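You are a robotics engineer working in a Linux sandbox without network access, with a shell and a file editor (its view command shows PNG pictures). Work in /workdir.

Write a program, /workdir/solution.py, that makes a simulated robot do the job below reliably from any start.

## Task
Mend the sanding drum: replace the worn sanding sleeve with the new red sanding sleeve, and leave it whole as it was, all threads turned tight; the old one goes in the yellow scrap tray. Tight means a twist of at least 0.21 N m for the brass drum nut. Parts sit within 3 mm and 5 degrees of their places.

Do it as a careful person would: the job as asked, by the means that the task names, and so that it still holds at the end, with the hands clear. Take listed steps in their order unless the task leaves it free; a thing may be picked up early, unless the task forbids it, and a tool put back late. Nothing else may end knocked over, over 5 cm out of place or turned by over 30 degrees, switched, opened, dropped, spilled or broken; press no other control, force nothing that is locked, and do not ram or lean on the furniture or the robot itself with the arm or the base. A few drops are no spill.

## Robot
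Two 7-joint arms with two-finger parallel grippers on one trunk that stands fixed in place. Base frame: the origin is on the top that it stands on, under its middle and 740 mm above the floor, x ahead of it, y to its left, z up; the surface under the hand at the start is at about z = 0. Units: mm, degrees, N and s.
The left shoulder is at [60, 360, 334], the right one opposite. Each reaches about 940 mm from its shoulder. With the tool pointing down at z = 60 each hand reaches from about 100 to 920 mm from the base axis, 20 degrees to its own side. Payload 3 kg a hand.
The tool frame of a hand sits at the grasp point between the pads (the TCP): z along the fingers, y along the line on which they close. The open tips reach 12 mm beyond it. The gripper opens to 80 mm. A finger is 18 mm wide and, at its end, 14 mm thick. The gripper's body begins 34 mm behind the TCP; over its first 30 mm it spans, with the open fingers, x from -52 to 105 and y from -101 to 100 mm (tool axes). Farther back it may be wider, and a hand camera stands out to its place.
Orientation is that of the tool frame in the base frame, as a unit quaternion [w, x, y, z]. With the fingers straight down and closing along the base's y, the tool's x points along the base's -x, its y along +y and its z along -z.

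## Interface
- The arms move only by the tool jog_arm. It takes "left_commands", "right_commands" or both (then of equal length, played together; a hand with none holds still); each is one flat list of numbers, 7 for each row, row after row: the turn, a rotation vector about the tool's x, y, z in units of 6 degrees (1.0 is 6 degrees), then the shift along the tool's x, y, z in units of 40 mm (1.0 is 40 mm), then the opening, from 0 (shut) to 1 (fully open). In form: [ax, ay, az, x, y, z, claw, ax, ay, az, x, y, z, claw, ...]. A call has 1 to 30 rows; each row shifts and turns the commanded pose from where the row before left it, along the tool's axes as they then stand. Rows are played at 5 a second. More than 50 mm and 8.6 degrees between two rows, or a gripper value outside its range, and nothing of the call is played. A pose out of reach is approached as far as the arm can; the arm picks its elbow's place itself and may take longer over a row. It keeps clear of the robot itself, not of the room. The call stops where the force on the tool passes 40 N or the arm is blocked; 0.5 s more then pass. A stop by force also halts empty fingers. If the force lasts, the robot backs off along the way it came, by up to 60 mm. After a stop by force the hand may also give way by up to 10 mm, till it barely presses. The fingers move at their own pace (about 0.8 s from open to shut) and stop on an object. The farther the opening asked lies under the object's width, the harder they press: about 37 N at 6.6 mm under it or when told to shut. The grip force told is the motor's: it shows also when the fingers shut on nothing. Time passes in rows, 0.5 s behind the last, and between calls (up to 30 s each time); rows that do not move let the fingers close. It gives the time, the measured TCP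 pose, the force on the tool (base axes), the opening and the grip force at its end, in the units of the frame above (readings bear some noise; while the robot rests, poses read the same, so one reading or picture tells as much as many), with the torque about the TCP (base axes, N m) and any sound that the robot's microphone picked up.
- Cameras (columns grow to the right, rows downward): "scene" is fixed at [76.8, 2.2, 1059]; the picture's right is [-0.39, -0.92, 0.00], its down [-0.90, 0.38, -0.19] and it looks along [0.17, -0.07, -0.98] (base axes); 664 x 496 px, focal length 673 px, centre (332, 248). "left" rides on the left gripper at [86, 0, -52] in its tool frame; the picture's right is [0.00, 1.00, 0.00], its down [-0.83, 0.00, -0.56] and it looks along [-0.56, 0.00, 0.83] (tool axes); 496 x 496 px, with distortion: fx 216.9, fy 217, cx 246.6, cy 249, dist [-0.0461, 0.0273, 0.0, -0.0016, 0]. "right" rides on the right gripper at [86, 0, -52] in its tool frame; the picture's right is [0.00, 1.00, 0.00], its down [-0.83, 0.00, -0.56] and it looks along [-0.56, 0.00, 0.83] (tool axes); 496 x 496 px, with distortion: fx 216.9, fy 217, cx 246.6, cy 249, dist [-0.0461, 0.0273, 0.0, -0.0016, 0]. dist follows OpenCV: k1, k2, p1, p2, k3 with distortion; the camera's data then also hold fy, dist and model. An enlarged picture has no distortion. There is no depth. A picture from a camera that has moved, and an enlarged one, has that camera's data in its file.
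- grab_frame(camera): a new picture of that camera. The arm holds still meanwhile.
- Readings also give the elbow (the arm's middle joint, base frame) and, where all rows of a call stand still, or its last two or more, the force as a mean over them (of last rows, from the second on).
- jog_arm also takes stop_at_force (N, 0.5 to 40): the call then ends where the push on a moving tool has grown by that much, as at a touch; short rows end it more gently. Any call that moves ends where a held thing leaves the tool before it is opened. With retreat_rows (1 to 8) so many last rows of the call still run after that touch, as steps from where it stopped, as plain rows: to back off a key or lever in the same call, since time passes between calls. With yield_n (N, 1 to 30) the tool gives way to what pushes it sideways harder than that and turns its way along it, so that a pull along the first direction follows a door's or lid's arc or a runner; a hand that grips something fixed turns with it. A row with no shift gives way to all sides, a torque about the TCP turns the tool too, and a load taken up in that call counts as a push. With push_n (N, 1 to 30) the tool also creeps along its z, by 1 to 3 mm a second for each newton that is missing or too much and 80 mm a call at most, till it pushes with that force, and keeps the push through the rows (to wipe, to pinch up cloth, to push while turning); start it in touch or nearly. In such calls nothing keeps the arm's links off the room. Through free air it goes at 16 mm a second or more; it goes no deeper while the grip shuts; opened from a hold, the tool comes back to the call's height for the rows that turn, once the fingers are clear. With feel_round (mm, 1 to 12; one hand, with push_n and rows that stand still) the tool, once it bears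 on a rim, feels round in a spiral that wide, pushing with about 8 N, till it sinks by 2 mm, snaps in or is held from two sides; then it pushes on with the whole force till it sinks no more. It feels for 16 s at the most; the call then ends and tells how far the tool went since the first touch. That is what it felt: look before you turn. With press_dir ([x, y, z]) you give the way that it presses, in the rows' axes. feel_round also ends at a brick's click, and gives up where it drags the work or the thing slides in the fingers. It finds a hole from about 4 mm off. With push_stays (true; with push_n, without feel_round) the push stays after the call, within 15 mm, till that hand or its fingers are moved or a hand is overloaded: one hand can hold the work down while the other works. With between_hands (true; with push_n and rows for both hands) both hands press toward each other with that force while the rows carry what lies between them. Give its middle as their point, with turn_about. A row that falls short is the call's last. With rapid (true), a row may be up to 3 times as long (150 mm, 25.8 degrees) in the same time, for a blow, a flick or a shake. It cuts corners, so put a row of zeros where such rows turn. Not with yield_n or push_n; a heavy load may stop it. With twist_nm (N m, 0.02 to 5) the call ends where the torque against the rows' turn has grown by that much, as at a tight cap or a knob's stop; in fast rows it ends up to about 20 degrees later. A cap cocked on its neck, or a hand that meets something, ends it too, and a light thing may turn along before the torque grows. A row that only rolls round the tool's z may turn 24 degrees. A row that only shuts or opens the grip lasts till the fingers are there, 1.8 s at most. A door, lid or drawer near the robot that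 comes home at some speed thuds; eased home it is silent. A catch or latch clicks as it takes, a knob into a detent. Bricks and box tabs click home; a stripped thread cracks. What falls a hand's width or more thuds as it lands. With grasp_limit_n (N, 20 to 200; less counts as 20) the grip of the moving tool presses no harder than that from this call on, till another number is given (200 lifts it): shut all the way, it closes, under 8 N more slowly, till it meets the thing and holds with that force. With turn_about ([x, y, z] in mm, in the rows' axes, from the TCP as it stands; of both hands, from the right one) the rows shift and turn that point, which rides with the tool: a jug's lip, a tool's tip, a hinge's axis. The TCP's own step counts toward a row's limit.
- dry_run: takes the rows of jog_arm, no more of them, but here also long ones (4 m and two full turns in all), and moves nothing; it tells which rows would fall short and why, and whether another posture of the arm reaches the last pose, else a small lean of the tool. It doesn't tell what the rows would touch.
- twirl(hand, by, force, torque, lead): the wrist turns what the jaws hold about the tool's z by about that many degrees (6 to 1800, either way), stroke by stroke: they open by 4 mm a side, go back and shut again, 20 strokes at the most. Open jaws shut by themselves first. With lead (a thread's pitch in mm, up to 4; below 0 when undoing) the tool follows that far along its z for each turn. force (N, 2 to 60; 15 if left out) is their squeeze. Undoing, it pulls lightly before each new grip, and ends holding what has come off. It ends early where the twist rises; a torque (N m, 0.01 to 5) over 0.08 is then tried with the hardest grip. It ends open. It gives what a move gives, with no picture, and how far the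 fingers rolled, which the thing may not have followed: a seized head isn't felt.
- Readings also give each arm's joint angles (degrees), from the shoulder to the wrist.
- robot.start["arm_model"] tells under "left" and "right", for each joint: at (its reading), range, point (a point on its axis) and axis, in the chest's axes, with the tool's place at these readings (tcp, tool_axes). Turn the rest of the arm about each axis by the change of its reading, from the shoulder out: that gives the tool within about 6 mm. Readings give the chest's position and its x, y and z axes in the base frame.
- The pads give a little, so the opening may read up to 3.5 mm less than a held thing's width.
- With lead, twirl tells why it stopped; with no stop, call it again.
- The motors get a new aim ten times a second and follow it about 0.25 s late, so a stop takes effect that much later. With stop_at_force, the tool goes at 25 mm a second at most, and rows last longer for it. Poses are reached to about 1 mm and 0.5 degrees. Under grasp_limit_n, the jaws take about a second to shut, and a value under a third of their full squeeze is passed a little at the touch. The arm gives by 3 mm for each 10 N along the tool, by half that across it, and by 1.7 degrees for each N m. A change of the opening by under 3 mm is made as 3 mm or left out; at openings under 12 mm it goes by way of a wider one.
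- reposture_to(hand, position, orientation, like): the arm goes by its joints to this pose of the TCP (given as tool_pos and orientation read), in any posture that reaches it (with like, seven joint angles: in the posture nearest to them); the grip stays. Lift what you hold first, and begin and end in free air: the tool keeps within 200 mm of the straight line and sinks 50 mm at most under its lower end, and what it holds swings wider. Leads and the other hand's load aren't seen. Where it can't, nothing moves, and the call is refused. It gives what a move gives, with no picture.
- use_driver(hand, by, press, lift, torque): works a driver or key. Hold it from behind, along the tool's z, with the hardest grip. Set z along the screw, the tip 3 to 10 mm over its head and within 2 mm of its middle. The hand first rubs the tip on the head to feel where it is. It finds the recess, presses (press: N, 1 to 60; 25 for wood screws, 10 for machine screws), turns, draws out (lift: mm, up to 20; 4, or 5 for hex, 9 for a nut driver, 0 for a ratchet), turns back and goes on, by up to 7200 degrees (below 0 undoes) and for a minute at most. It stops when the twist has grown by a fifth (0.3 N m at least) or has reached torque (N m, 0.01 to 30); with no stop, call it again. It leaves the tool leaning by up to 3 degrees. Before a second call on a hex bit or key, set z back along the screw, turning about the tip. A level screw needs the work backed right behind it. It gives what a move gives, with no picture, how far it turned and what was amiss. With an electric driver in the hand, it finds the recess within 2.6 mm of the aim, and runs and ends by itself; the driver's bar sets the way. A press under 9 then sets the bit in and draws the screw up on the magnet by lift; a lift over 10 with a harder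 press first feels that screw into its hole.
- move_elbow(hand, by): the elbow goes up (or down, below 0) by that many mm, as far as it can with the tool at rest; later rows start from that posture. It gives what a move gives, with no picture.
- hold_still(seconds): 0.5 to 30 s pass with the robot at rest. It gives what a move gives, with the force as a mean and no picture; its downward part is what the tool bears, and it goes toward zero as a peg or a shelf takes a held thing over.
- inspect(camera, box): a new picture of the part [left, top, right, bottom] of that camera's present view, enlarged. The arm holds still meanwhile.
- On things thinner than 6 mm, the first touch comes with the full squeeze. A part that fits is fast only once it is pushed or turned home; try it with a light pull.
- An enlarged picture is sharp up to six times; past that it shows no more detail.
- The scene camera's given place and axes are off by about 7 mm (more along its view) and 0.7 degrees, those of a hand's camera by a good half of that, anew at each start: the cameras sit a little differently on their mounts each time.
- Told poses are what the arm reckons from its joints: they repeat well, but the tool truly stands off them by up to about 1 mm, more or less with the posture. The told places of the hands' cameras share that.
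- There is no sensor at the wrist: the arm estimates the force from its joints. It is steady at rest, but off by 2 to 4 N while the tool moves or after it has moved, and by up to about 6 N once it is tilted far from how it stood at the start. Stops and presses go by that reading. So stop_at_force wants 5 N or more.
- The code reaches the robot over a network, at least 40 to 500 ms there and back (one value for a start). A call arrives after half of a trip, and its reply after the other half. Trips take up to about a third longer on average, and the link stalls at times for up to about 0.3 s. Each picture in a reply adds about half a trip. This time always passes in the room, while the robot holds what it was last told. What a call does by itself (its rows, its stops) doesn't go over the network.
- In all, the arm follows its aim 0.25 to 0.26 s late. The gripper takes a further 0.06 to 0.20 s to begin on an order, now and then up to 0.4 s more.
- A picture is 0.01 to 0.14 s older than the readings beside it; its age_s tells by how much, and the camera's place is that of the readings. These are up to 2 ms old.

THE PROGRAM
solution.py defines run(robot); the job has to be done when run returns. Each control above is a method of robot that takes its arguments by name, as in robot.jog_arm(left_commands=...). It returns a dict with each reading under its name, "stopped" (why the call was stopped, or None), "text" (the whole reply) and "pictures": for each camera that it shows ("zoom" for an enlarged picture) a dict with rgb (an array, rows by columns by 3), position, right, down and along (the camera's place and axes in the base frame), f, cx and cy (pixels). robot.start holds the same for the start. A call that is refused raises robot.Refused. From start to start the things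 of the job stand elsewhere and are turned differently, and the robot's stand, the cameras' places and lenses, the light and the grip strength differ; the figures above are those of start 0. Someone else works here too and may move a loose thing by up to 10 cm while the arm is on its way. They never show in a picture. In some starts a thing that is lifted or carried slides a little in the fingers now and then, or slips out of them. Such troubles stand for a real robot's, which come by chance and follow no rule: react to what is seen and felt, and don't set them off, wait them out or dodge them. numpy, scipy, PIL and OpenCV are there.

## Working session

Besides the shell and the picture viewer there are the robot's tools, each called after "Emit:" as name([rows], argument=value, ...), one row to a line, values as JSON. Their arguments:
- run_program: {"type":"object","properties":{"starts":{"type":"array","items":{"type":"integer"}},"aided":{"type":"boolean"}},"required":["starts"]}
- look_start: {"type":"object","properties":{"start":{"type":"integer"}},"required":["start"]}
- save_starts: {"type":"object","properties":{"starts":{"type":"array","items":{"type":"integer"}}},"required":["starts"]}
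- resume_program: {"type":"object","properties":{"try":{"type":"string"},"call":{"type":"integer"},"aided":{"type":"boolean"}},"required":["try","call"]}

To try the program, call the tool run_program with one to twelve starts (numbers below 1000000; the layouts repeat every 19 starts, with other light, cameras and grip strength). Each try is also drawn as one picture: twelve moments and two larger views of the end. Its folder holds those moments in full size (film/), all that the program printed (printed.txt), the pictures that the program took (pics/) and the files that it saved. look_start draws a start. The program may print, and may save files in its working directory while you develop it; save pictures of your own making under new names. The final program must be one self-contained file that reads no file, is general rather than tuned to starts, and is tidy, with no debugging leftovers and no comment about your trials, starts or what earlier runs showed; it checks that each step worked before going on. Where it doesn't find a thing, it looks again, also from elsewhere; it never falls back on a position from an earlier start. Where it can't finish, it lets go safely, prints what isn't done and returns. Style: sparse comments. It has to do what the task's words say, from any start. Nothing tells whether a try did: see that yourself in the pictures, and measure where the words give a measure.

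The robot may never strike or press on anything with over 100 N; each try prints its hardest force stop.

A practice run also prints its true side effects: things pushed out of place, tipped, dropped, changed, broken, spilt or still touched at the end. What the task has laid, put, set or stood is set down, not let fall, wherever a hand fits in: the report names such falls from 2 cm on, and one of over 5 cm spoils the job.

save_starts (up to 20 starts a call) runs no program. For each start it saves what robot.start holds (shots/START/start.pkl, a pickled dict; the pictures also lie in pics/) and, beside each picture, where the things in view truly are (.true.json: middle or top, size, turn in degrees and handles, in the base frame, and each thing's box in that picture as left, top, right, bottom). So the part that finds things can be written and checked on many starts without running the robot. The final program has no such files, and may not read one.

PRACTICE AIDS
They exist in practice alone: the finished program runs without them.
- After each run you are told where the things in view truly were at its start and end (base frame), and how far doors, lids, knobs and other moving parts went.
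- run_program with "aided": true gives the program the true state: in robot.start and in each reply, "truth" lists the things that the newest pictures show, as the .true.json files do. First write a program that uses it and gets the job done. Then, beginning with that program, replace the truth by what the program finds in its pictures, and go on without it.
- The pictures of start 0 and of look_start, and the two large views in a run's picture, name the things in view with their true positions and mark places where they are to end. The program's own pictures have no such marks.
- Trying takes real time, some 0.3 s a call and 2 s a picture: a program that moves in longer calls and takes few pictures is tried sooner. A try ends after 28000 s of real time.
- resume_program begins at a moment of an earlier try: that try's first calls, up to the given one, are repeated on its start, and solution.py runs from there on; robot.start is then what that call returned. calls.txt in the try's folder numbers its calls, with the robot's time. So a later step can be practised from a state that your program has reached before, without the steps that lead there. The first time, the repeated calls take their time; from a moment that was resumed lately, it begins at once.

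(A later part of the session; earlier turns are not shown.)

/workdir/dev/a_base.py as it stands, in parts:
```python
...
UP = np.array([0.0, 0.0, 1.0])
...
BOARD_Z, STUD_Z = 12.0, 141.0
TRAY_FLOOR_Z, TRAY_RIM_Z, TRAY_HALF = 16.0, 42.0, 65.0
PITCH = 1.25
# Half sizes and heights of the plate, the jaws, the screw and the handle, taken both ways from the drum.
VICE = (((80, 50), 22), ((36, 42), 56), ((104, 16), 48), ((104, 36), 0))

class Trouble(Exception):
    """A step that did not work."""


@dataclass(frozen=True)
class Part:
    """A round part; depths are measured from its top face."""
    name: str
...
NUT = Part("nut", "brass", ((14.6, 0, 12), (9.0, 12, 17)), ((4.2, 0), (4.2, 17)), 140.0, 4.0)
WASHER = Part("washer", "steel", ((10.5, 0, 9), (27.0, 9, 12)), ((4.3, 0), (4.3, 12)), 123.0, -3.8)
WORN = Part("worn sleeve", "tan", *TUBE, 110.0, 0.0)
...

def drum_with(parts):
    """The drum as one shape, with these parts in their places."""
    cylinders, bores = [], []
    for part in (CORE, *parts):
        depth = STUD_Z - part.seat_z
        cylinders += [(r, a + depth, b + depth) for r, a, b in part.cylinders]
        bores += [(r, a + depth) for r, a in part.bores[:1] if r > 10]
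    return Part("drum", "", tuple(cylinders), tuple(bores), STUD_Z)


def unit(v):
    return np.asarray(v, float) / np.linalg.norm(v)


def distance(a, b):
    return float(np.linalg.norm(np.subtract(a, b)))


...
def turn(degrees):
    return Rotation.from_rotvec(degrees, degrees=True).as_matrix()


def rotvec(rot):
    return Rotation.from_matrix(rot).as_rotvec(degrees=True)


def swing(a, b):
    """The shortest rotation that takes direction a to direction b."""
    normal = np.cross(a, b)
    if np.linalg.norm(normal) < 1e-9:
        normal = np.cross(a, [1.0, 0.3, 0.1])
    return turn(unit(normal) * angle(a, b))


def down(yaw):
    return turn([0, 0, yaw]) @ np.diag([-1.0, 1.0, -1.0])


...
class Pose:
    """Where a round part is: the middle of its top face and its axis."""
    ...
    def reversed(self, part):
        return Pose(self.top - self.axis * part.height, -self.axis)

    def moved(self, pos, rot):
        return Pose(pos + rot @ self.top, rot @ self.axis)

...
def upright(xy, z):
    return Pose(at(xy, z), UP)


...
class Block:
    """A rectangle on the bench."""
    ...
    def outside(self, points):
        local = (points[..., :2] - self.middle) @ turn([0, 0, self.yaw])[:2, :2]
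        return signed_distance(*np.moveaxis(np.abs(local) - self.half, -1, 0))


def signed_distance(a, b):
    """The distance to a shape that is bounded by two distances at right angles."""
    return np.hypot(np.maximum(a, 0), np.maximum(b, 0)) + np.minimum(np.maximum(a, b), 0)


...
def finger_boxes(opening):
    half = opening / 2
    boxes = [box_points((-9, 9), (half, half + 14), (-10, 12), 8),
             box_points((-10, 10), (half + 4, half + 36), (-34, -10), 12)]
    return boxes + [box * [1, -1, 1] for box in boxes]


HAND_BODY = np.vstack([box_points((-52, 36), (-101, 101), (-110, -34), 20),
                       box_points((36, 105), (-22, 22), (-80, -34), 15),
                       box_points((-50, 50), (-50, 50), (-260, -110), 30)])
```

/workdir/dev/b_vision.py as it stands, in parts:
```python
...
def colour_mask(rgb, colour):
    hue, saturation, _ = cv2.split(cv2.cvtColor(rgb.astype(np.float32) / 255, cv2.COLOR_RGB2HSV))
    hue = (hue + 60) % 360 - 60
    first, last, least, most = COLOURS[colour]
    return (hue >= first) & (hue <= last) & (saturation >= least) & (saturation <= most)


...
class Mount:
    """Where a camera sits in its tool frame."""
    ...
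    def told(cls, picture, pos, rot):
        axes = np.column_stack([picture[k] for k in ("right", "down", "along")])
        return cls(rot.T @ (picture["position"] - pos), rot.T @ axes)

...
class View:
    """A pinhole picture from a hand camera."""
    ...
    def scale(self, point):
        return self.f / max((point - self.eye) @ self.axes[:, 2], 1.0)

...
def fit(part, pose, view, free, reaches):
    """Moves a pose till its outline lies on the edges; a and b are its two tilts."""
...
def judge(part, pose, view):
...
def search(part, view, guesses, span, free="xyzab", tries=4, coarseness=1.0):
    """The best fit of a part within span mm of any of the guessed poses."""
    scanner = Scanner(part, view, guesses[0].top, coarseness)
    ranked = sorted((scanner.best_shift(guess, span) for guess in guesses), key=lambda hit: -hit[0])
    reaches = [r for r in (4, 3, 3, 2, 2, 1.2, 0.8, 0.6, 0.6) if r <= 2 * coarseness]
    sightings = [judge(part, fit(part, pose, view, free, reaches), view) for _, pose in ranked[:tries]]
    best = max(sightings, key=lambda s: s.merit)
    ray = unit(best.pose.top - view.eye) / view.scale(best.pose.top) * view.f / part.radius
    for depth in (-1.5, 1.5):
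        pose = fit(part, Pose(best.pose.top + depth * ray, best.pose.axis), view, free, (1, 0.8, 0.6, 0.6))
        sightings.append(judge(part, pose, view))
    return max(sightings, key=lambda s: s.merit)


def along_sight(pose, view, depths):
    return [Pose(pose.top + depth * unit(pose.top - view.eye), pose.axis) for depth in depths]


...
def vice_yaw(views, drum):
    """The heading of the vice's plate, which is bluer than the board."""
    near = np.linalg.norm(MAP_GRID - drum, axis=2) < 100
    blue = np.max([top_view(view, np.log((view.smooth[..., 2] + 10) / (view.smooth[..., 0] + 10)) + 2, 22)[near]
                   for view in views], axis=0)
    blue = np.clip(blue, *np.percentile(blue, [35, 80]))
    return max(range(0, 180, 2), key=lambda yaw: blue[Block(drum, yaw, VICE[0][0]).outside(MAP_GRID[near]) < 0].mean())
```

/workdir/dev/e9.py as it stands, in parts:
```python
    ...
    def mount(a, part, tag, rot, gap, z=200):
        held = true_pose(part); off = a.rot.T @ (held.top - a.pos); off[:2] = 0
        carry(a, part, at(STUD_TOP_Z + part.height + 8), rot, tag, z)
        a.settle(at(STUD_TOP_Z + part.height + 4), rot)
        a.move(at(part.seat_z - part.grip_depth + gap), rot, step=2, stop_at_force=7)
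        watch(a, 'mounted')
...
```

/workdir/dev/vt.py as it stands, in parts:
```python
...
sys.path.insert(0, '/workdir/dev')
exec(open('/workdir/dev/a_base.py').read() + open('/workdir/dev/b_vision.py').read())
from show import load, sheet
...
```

View /workdir/pics/a.png

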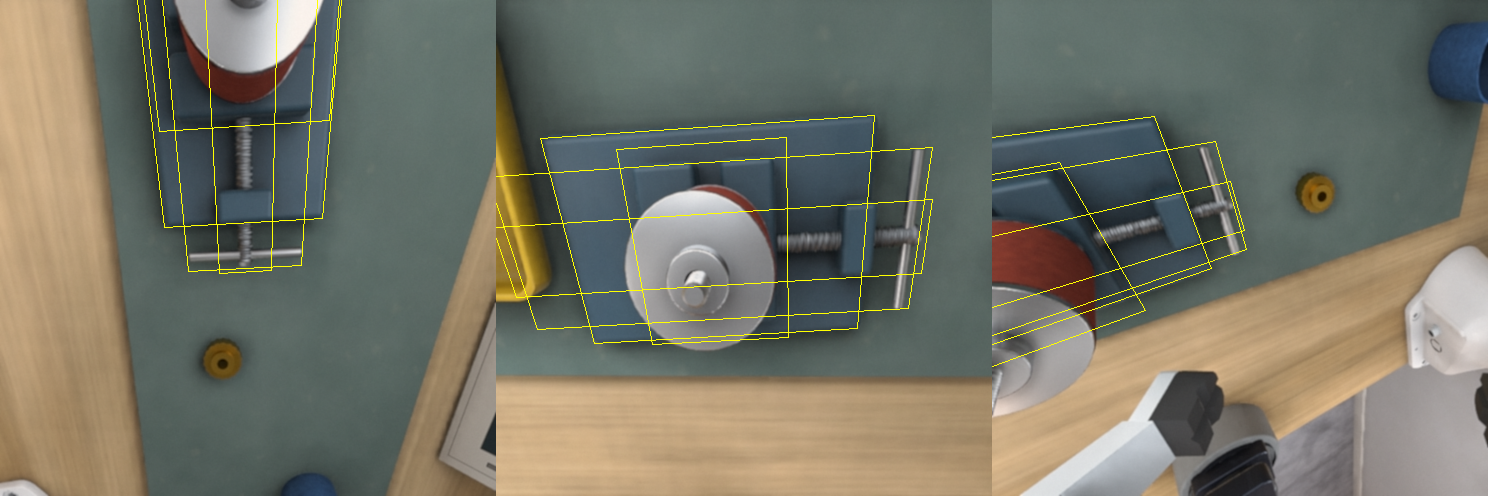

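```bash
cd /workdir; df -h . | tail -1; du -sh runs; python3 - <<'E'
s=open('dev/a_base.py').read()
i=s.index('# Half sizes'); j=s.index('\n\n\nclass Trouble')
s=s[:i]+'''# The vice as blocks: offset from the drum (taken both ways), half sizes, height.
VICE = ((0, (80, 50), 22), (0, (32, 39), 52), (68, (38, 7), 40), (72, (8, 17), 46), (100, (4, 36), 38))
TIGHTENING_NM = 0.4
FRAME_PX = 496'''+s[j:]
s=s.replace('''class Trouble(Exception):
    """A step that did not work."""
''','''class Trouble(Exception):
    """A step that did not work."""


class Slipped(Trouble):
    """The held part has left the fingers."""
''')
s=s.replace('''def drum_with(parts):''','''def drum_with(parts):''')
open('dev/a_base.py','w').write(s)
s=open('dev/b_vision.py').read()
s=s.replace('VICE[0][0]','VICE[0][1]')
s=s.replace('''    hue, saturation, _ = cv2.split''','''    hue, saturation, value = cv2.split''')
s=s.replace('''    return (hue >= first) & (hue <= last) & (saturation >= least) & (saturation <= most)
''','''    bright = value > (0.24 if colour == "steel" else 0.03)
    return bright & (hue >= first) & (hue <= last) & (saturation >= least) & (saturation <= most)
''')
s=s.replace('''    ray = unit(best.pose.top - view.eye) / view.scale(best.pose.top) * view.f / part.radius
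    for depth in (-1.5, 1.5):
        pose = fit(part, Pose(best.pose.top + depth * ray, best.pose.axis), view, free, (1, 0.8, 0.6, 0.6))
        sightings.append(judge(part, pose, view))
''','''    step = 1.5 * distance(best.pose.top, view.eye) / part.radius
    rivals = along_sight(best.pose, view, (-step, step)) if "z" in free else []
    if "a" in free and not part.reversible:
        _, upper, lower = max(part.cylinders)
        rivals.append(Pose(best.pose.top - best.pose.axis * (upper + lower), -best.pose.axis))
    sightings += [judge(part, fit(part, pose, view, free, (1, 0.8, 0.6, 0.6)), view) for pose in rivals]
''')
open('dev/b_vision.py','w').write(s)
E
cat > dev/c_arm.py <<'E'
class Arm:
    def __init__(self, robot, side, state):
        self.robot, self.side, self.state = robot, side, state
        self.sign = 1 if side == "left" else -1
        self.shoulder = np.array(state["arm_model"][side]["point"][0][:2])
        self.aim = self.pos, self.rot
        self.opening = min(self.width, 80.0)
        self.mount = self.lens = None
        self.part = self.held = None  # what the hand holds, and its pose in the tool frame

    def reading(self, name):
        return self.state[f"{self.side}_{name}"]

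    @property
    def pos(self):
        return np.array(self.reading("tool_pos"), float)

    @property
    def rot(self):
        w, x, y, z = self.reading("orientation")
        return Rotation.from_quat([x, y, z, w]).as_matrix()

    @property
    def width(self):
        return self.reading("gripper_width")

    @property
    def load(self):
        return self.held.moved(self.pos, self.rot)

    def call(self, name, **args):
        reply = getattr(self.robot, name)(**args)
        self.state.update(reply)
        return reply

    def picture(self, box):
        picture = self.call("inspect", camera=self.side, box=[int(v) for v in box])["pictures"]["zoom"]
        self.mount = self.mount or Mount.told(picture, self.pos, self.rot)
        return View(picture, self.pos, self.rot, self.width, self.mount)

    def wide(self):
        view = self.picture([0, 0, FRAME_PX, FRAME_PX])
        self.lens = view.f, view.centre
        return view

    def zoom(self, point, half):
        """An enlarged picture of what lies within half mm of a point."""
        f, centre = self.lens
        local = (self.rot.T @ (point - self.pos) - self.mount.eye) @ self.mount.axes
        depth = max(local[2], 30.0)
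        size = int(np.clip(half * f * np.linalg.norm(local) / depth ** 2, FRAME_PX / 12, FRAME_PX / 2))
        middle = np.clip(centre + f * local[:2] / depth, size, FRAME_PX - size).astype(int)
        return self.picture([*middle - size, *middle + size])

    def reach(self, pos):
        return distance(pos[:2], self.shoulder)

    def easy_yaw(self, pos):
        """The yaw at which the last joint is in the middle of its range."""
        dx, dy = pos[:2] - self.shoulder
        return math.degrees(math.atan2(dy, dx)) - 45 * self.sign

    def split(self, pos, rot):
        """An orientation as a lean and a yaw that the last joint allows."""
        lean = swing(-UP, rot[:, 2])
        flat = lean.T @ rot
        middle = self.easy_yaw(pos)
        yaw = math.degrees(math.atan2(-flat[1, 0], -flat[0, 0]))
        return rotvec(lean), middle + (yaw - middle + 180) % 360 - 180

    def wrist_turn(self, pos, rot):
        return abs(self.split(pos, rot)[1] - self.easy_yaw(pos))

    def between(self, poses, step, swivel=7.5):
        """Poses in short steps along a chain of poses."""
        out = [poses[0]]
        for (start, start_rot), (goal, goal_rot) in zip(poses, poses[1:]):
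            (lean0, yaw0), (lean1, yaw1) = self.split(start, start_rot), self.split(goal, goal_rot)
            count = math.ceil(max(1, distance(goal, start) / step, (distance(lean1, lean0) + abs(yaw1 - yaw0)) / swivel))
            out += [(start + t * (goal - start), turn(lean0 + t * (lean1 - lean0)) @ down(yaw0 + t * (yaw1 - yaw0)))
                    for t in np.arange(1, count + 1) / count]
        return out

    def commands(self, poses):
        claw = min(max(self.opening / 80, 0.0), 1.0)
        rows = [[*rotvec(rot.T @ next_rot) / 6, *rot.T @ (next_pos - pos) / 40, claw]
                for (pos, rot), (next_pos, next_rot) in zip(poses, poses[1:])]
        return {f"{self.side}_commands": [float(v) for row in rows for v in row]}

    def can_follow(self, poses):
        try:
            reply = self.robot.dry_run(**self.commands(self.between([self.aim, *poses], 110, 28)))
        except self.robot.Refused:
            return False
        return "fall short" not in reply["text"]

    def follow(self, poses, step=45.0, **options):
        """Moves through the poses; gives the reason if the arm was stopped."""
        poses = self.between([self.aim, *poses], step)
        for first in range(0, len(poses) - 1, 30):
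            chunk = poses[first:first + 31]
            stopped = self.call("jog_arm", **self.commands(chunk), **options)["stopped"]
            # Rows start from the commanded pose, which the readings only scatter about.
            pos, rot = chunk[-1]
            trust = 1.0 if stopped or distance(pos, self.pos) > 2.5 else 0.3
            self.aim = pos + trust * (self.pos - pos), turn(trust * rotvec(self.rot @ rot.T)) @ rot
            if self.part and ("left the tool" in (stopped or "") or self.width < 10):
                raise Slipped(f"the {self.part.name} slipped out of the fingers")
            if stopped:
                return stopped
        return None

    def move(self, pos, rot=None, step=45.0, **options):
        return self.follow([(pos, self.aim[1] if rot is None else rot)], step, **options)

    def shift(self, by, step=45.0, **options):
        return self.move(self.aim[0] + by, None, step, **options)

    def is_at(self, pos, rot):
        return distance(self.pos, pos) < 4 and np.linalg.norm(rotvec(self.rot.T @ rot)) < 3

    def jaws(self, opening, **options):
        self.opening = opening
        self.call("jog_arm", **self.commands([self.aim, self.aim]), **options)

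    def release(self, opening):
        self.part = self.held = None
        self.jaws(min(opening, 80.0))

    def twirl(self, by, torque):
        reply = self.call("twirl", hand=self.side, by=by, force=20, torque=torque, lead=math.copysign(PITCH, by))
        self.aim = self.pos, self.rot
        self.opening = self.width
        return reply["text"]


def part_gap(points, part, pose):
    offset = points - pose.top
    depth = -offset @ pose.axis
    out = np.linalg.norm(offset + depth[:, None] * pose.axis, axis=1)
    return min(signed_distance(out - r, np.maximum(upper - depth, depth - lower)).min()
               for r, upper, lower in part.cylinders)


class Bench:
    """Where the things were last seen, and how much room they leave."""
    DRUM_HULL = Part("drum", "", ((27.0, 0, STUD_Z),))

    def __init__(self):
        self.board = self.tray = self.drum = self.vice_yaw = None
        self.mounted = [WORN, WASHER, NUT]
        self.loose = {}

    def pose(self, part):
        return upright(self.drum, part.seat_z) if part in self.mounted else self.loose[part]

    def floor(self, points):
        return np.where(self.tray.outside(points) < 0, TRAY_FLOOR_Z, BOARD_Z * (self.board.outside(points) < 0))

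    def vice_gap(self, points):
        along = turn([0, 0, self.vice_yaw])[:2, 0]
        return min(signed_distance(Block(self.drum + side * along, self.vice_yaw, half).outside(points),
                                   points[:, 2] - height).min()
                   for offset, half, height in VICE for side in {offset, -offset})

    def gap(self, points, ignore=None):
        """The least distance from the points to anything that stands on the bench."""
        back = self.board.middle[0] + self.board.half.min()
        leaflet = 0.92 * (back + 10 + 0.42 * points[:, 2] - points[:, 0])
        rim = signed_distance(np.abs(self.tray.outside(points) + 4) - 4, points[:, 2] - TRAY_RIM_Z)
        drum = drum_with(part for part in self.mounted if part != ignore)
        return min(leaflet.min(), rim.min(), self.vice_gap(points), part_gap(points, drum, upright(self.drum, STUD_Z)),
                   *(part_gap(points, part, pose) for part, pose in self.loose.items() if part != ignore))

    def hand_gap(self, pos, rot, opening, ignore=None):
        """The room round a hand; below zero if it would touch the floor."""
        body = HAND_BODY @ rot.T + pos
        points = np.vstack([body, np.vstack(finger_boxes(opening)) @ rot.T + pos])
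        headroom = points[:, 2] - self.floor(points)
        if headroom.min() < 0.5 or headroom[:len(body)].min() < 4:
            return -99.0
        return min(self.gap(points, ignore), part_gap(body, self.DRUM_HULL, upright(self.drum, STUD_Z)))


E
cat > dev/d_job.py <<'E'
SURE = 0.62  # the share of an outline from which a fit is believed


@dataclass
class Grasp:
    """A hand's pose relative to one end of a part."""
    inverted: bool
    rot: np.ndarray
    depth: float
    width: float
    opening: float

    def place(self, part, pose):
        end = pose.reversed(part) if self.inverted else pose
        lean = swing(self.rot[:, 0] * self.pitch[0] + self.rot[:, 2] * self.pitch[1], end.axis)
        return end.top - end.axis * self.depth, lean @ self.rot
E
echo
```

```text
/dev/vda        252G  1.9G   80G   3% /
486M	runs
```

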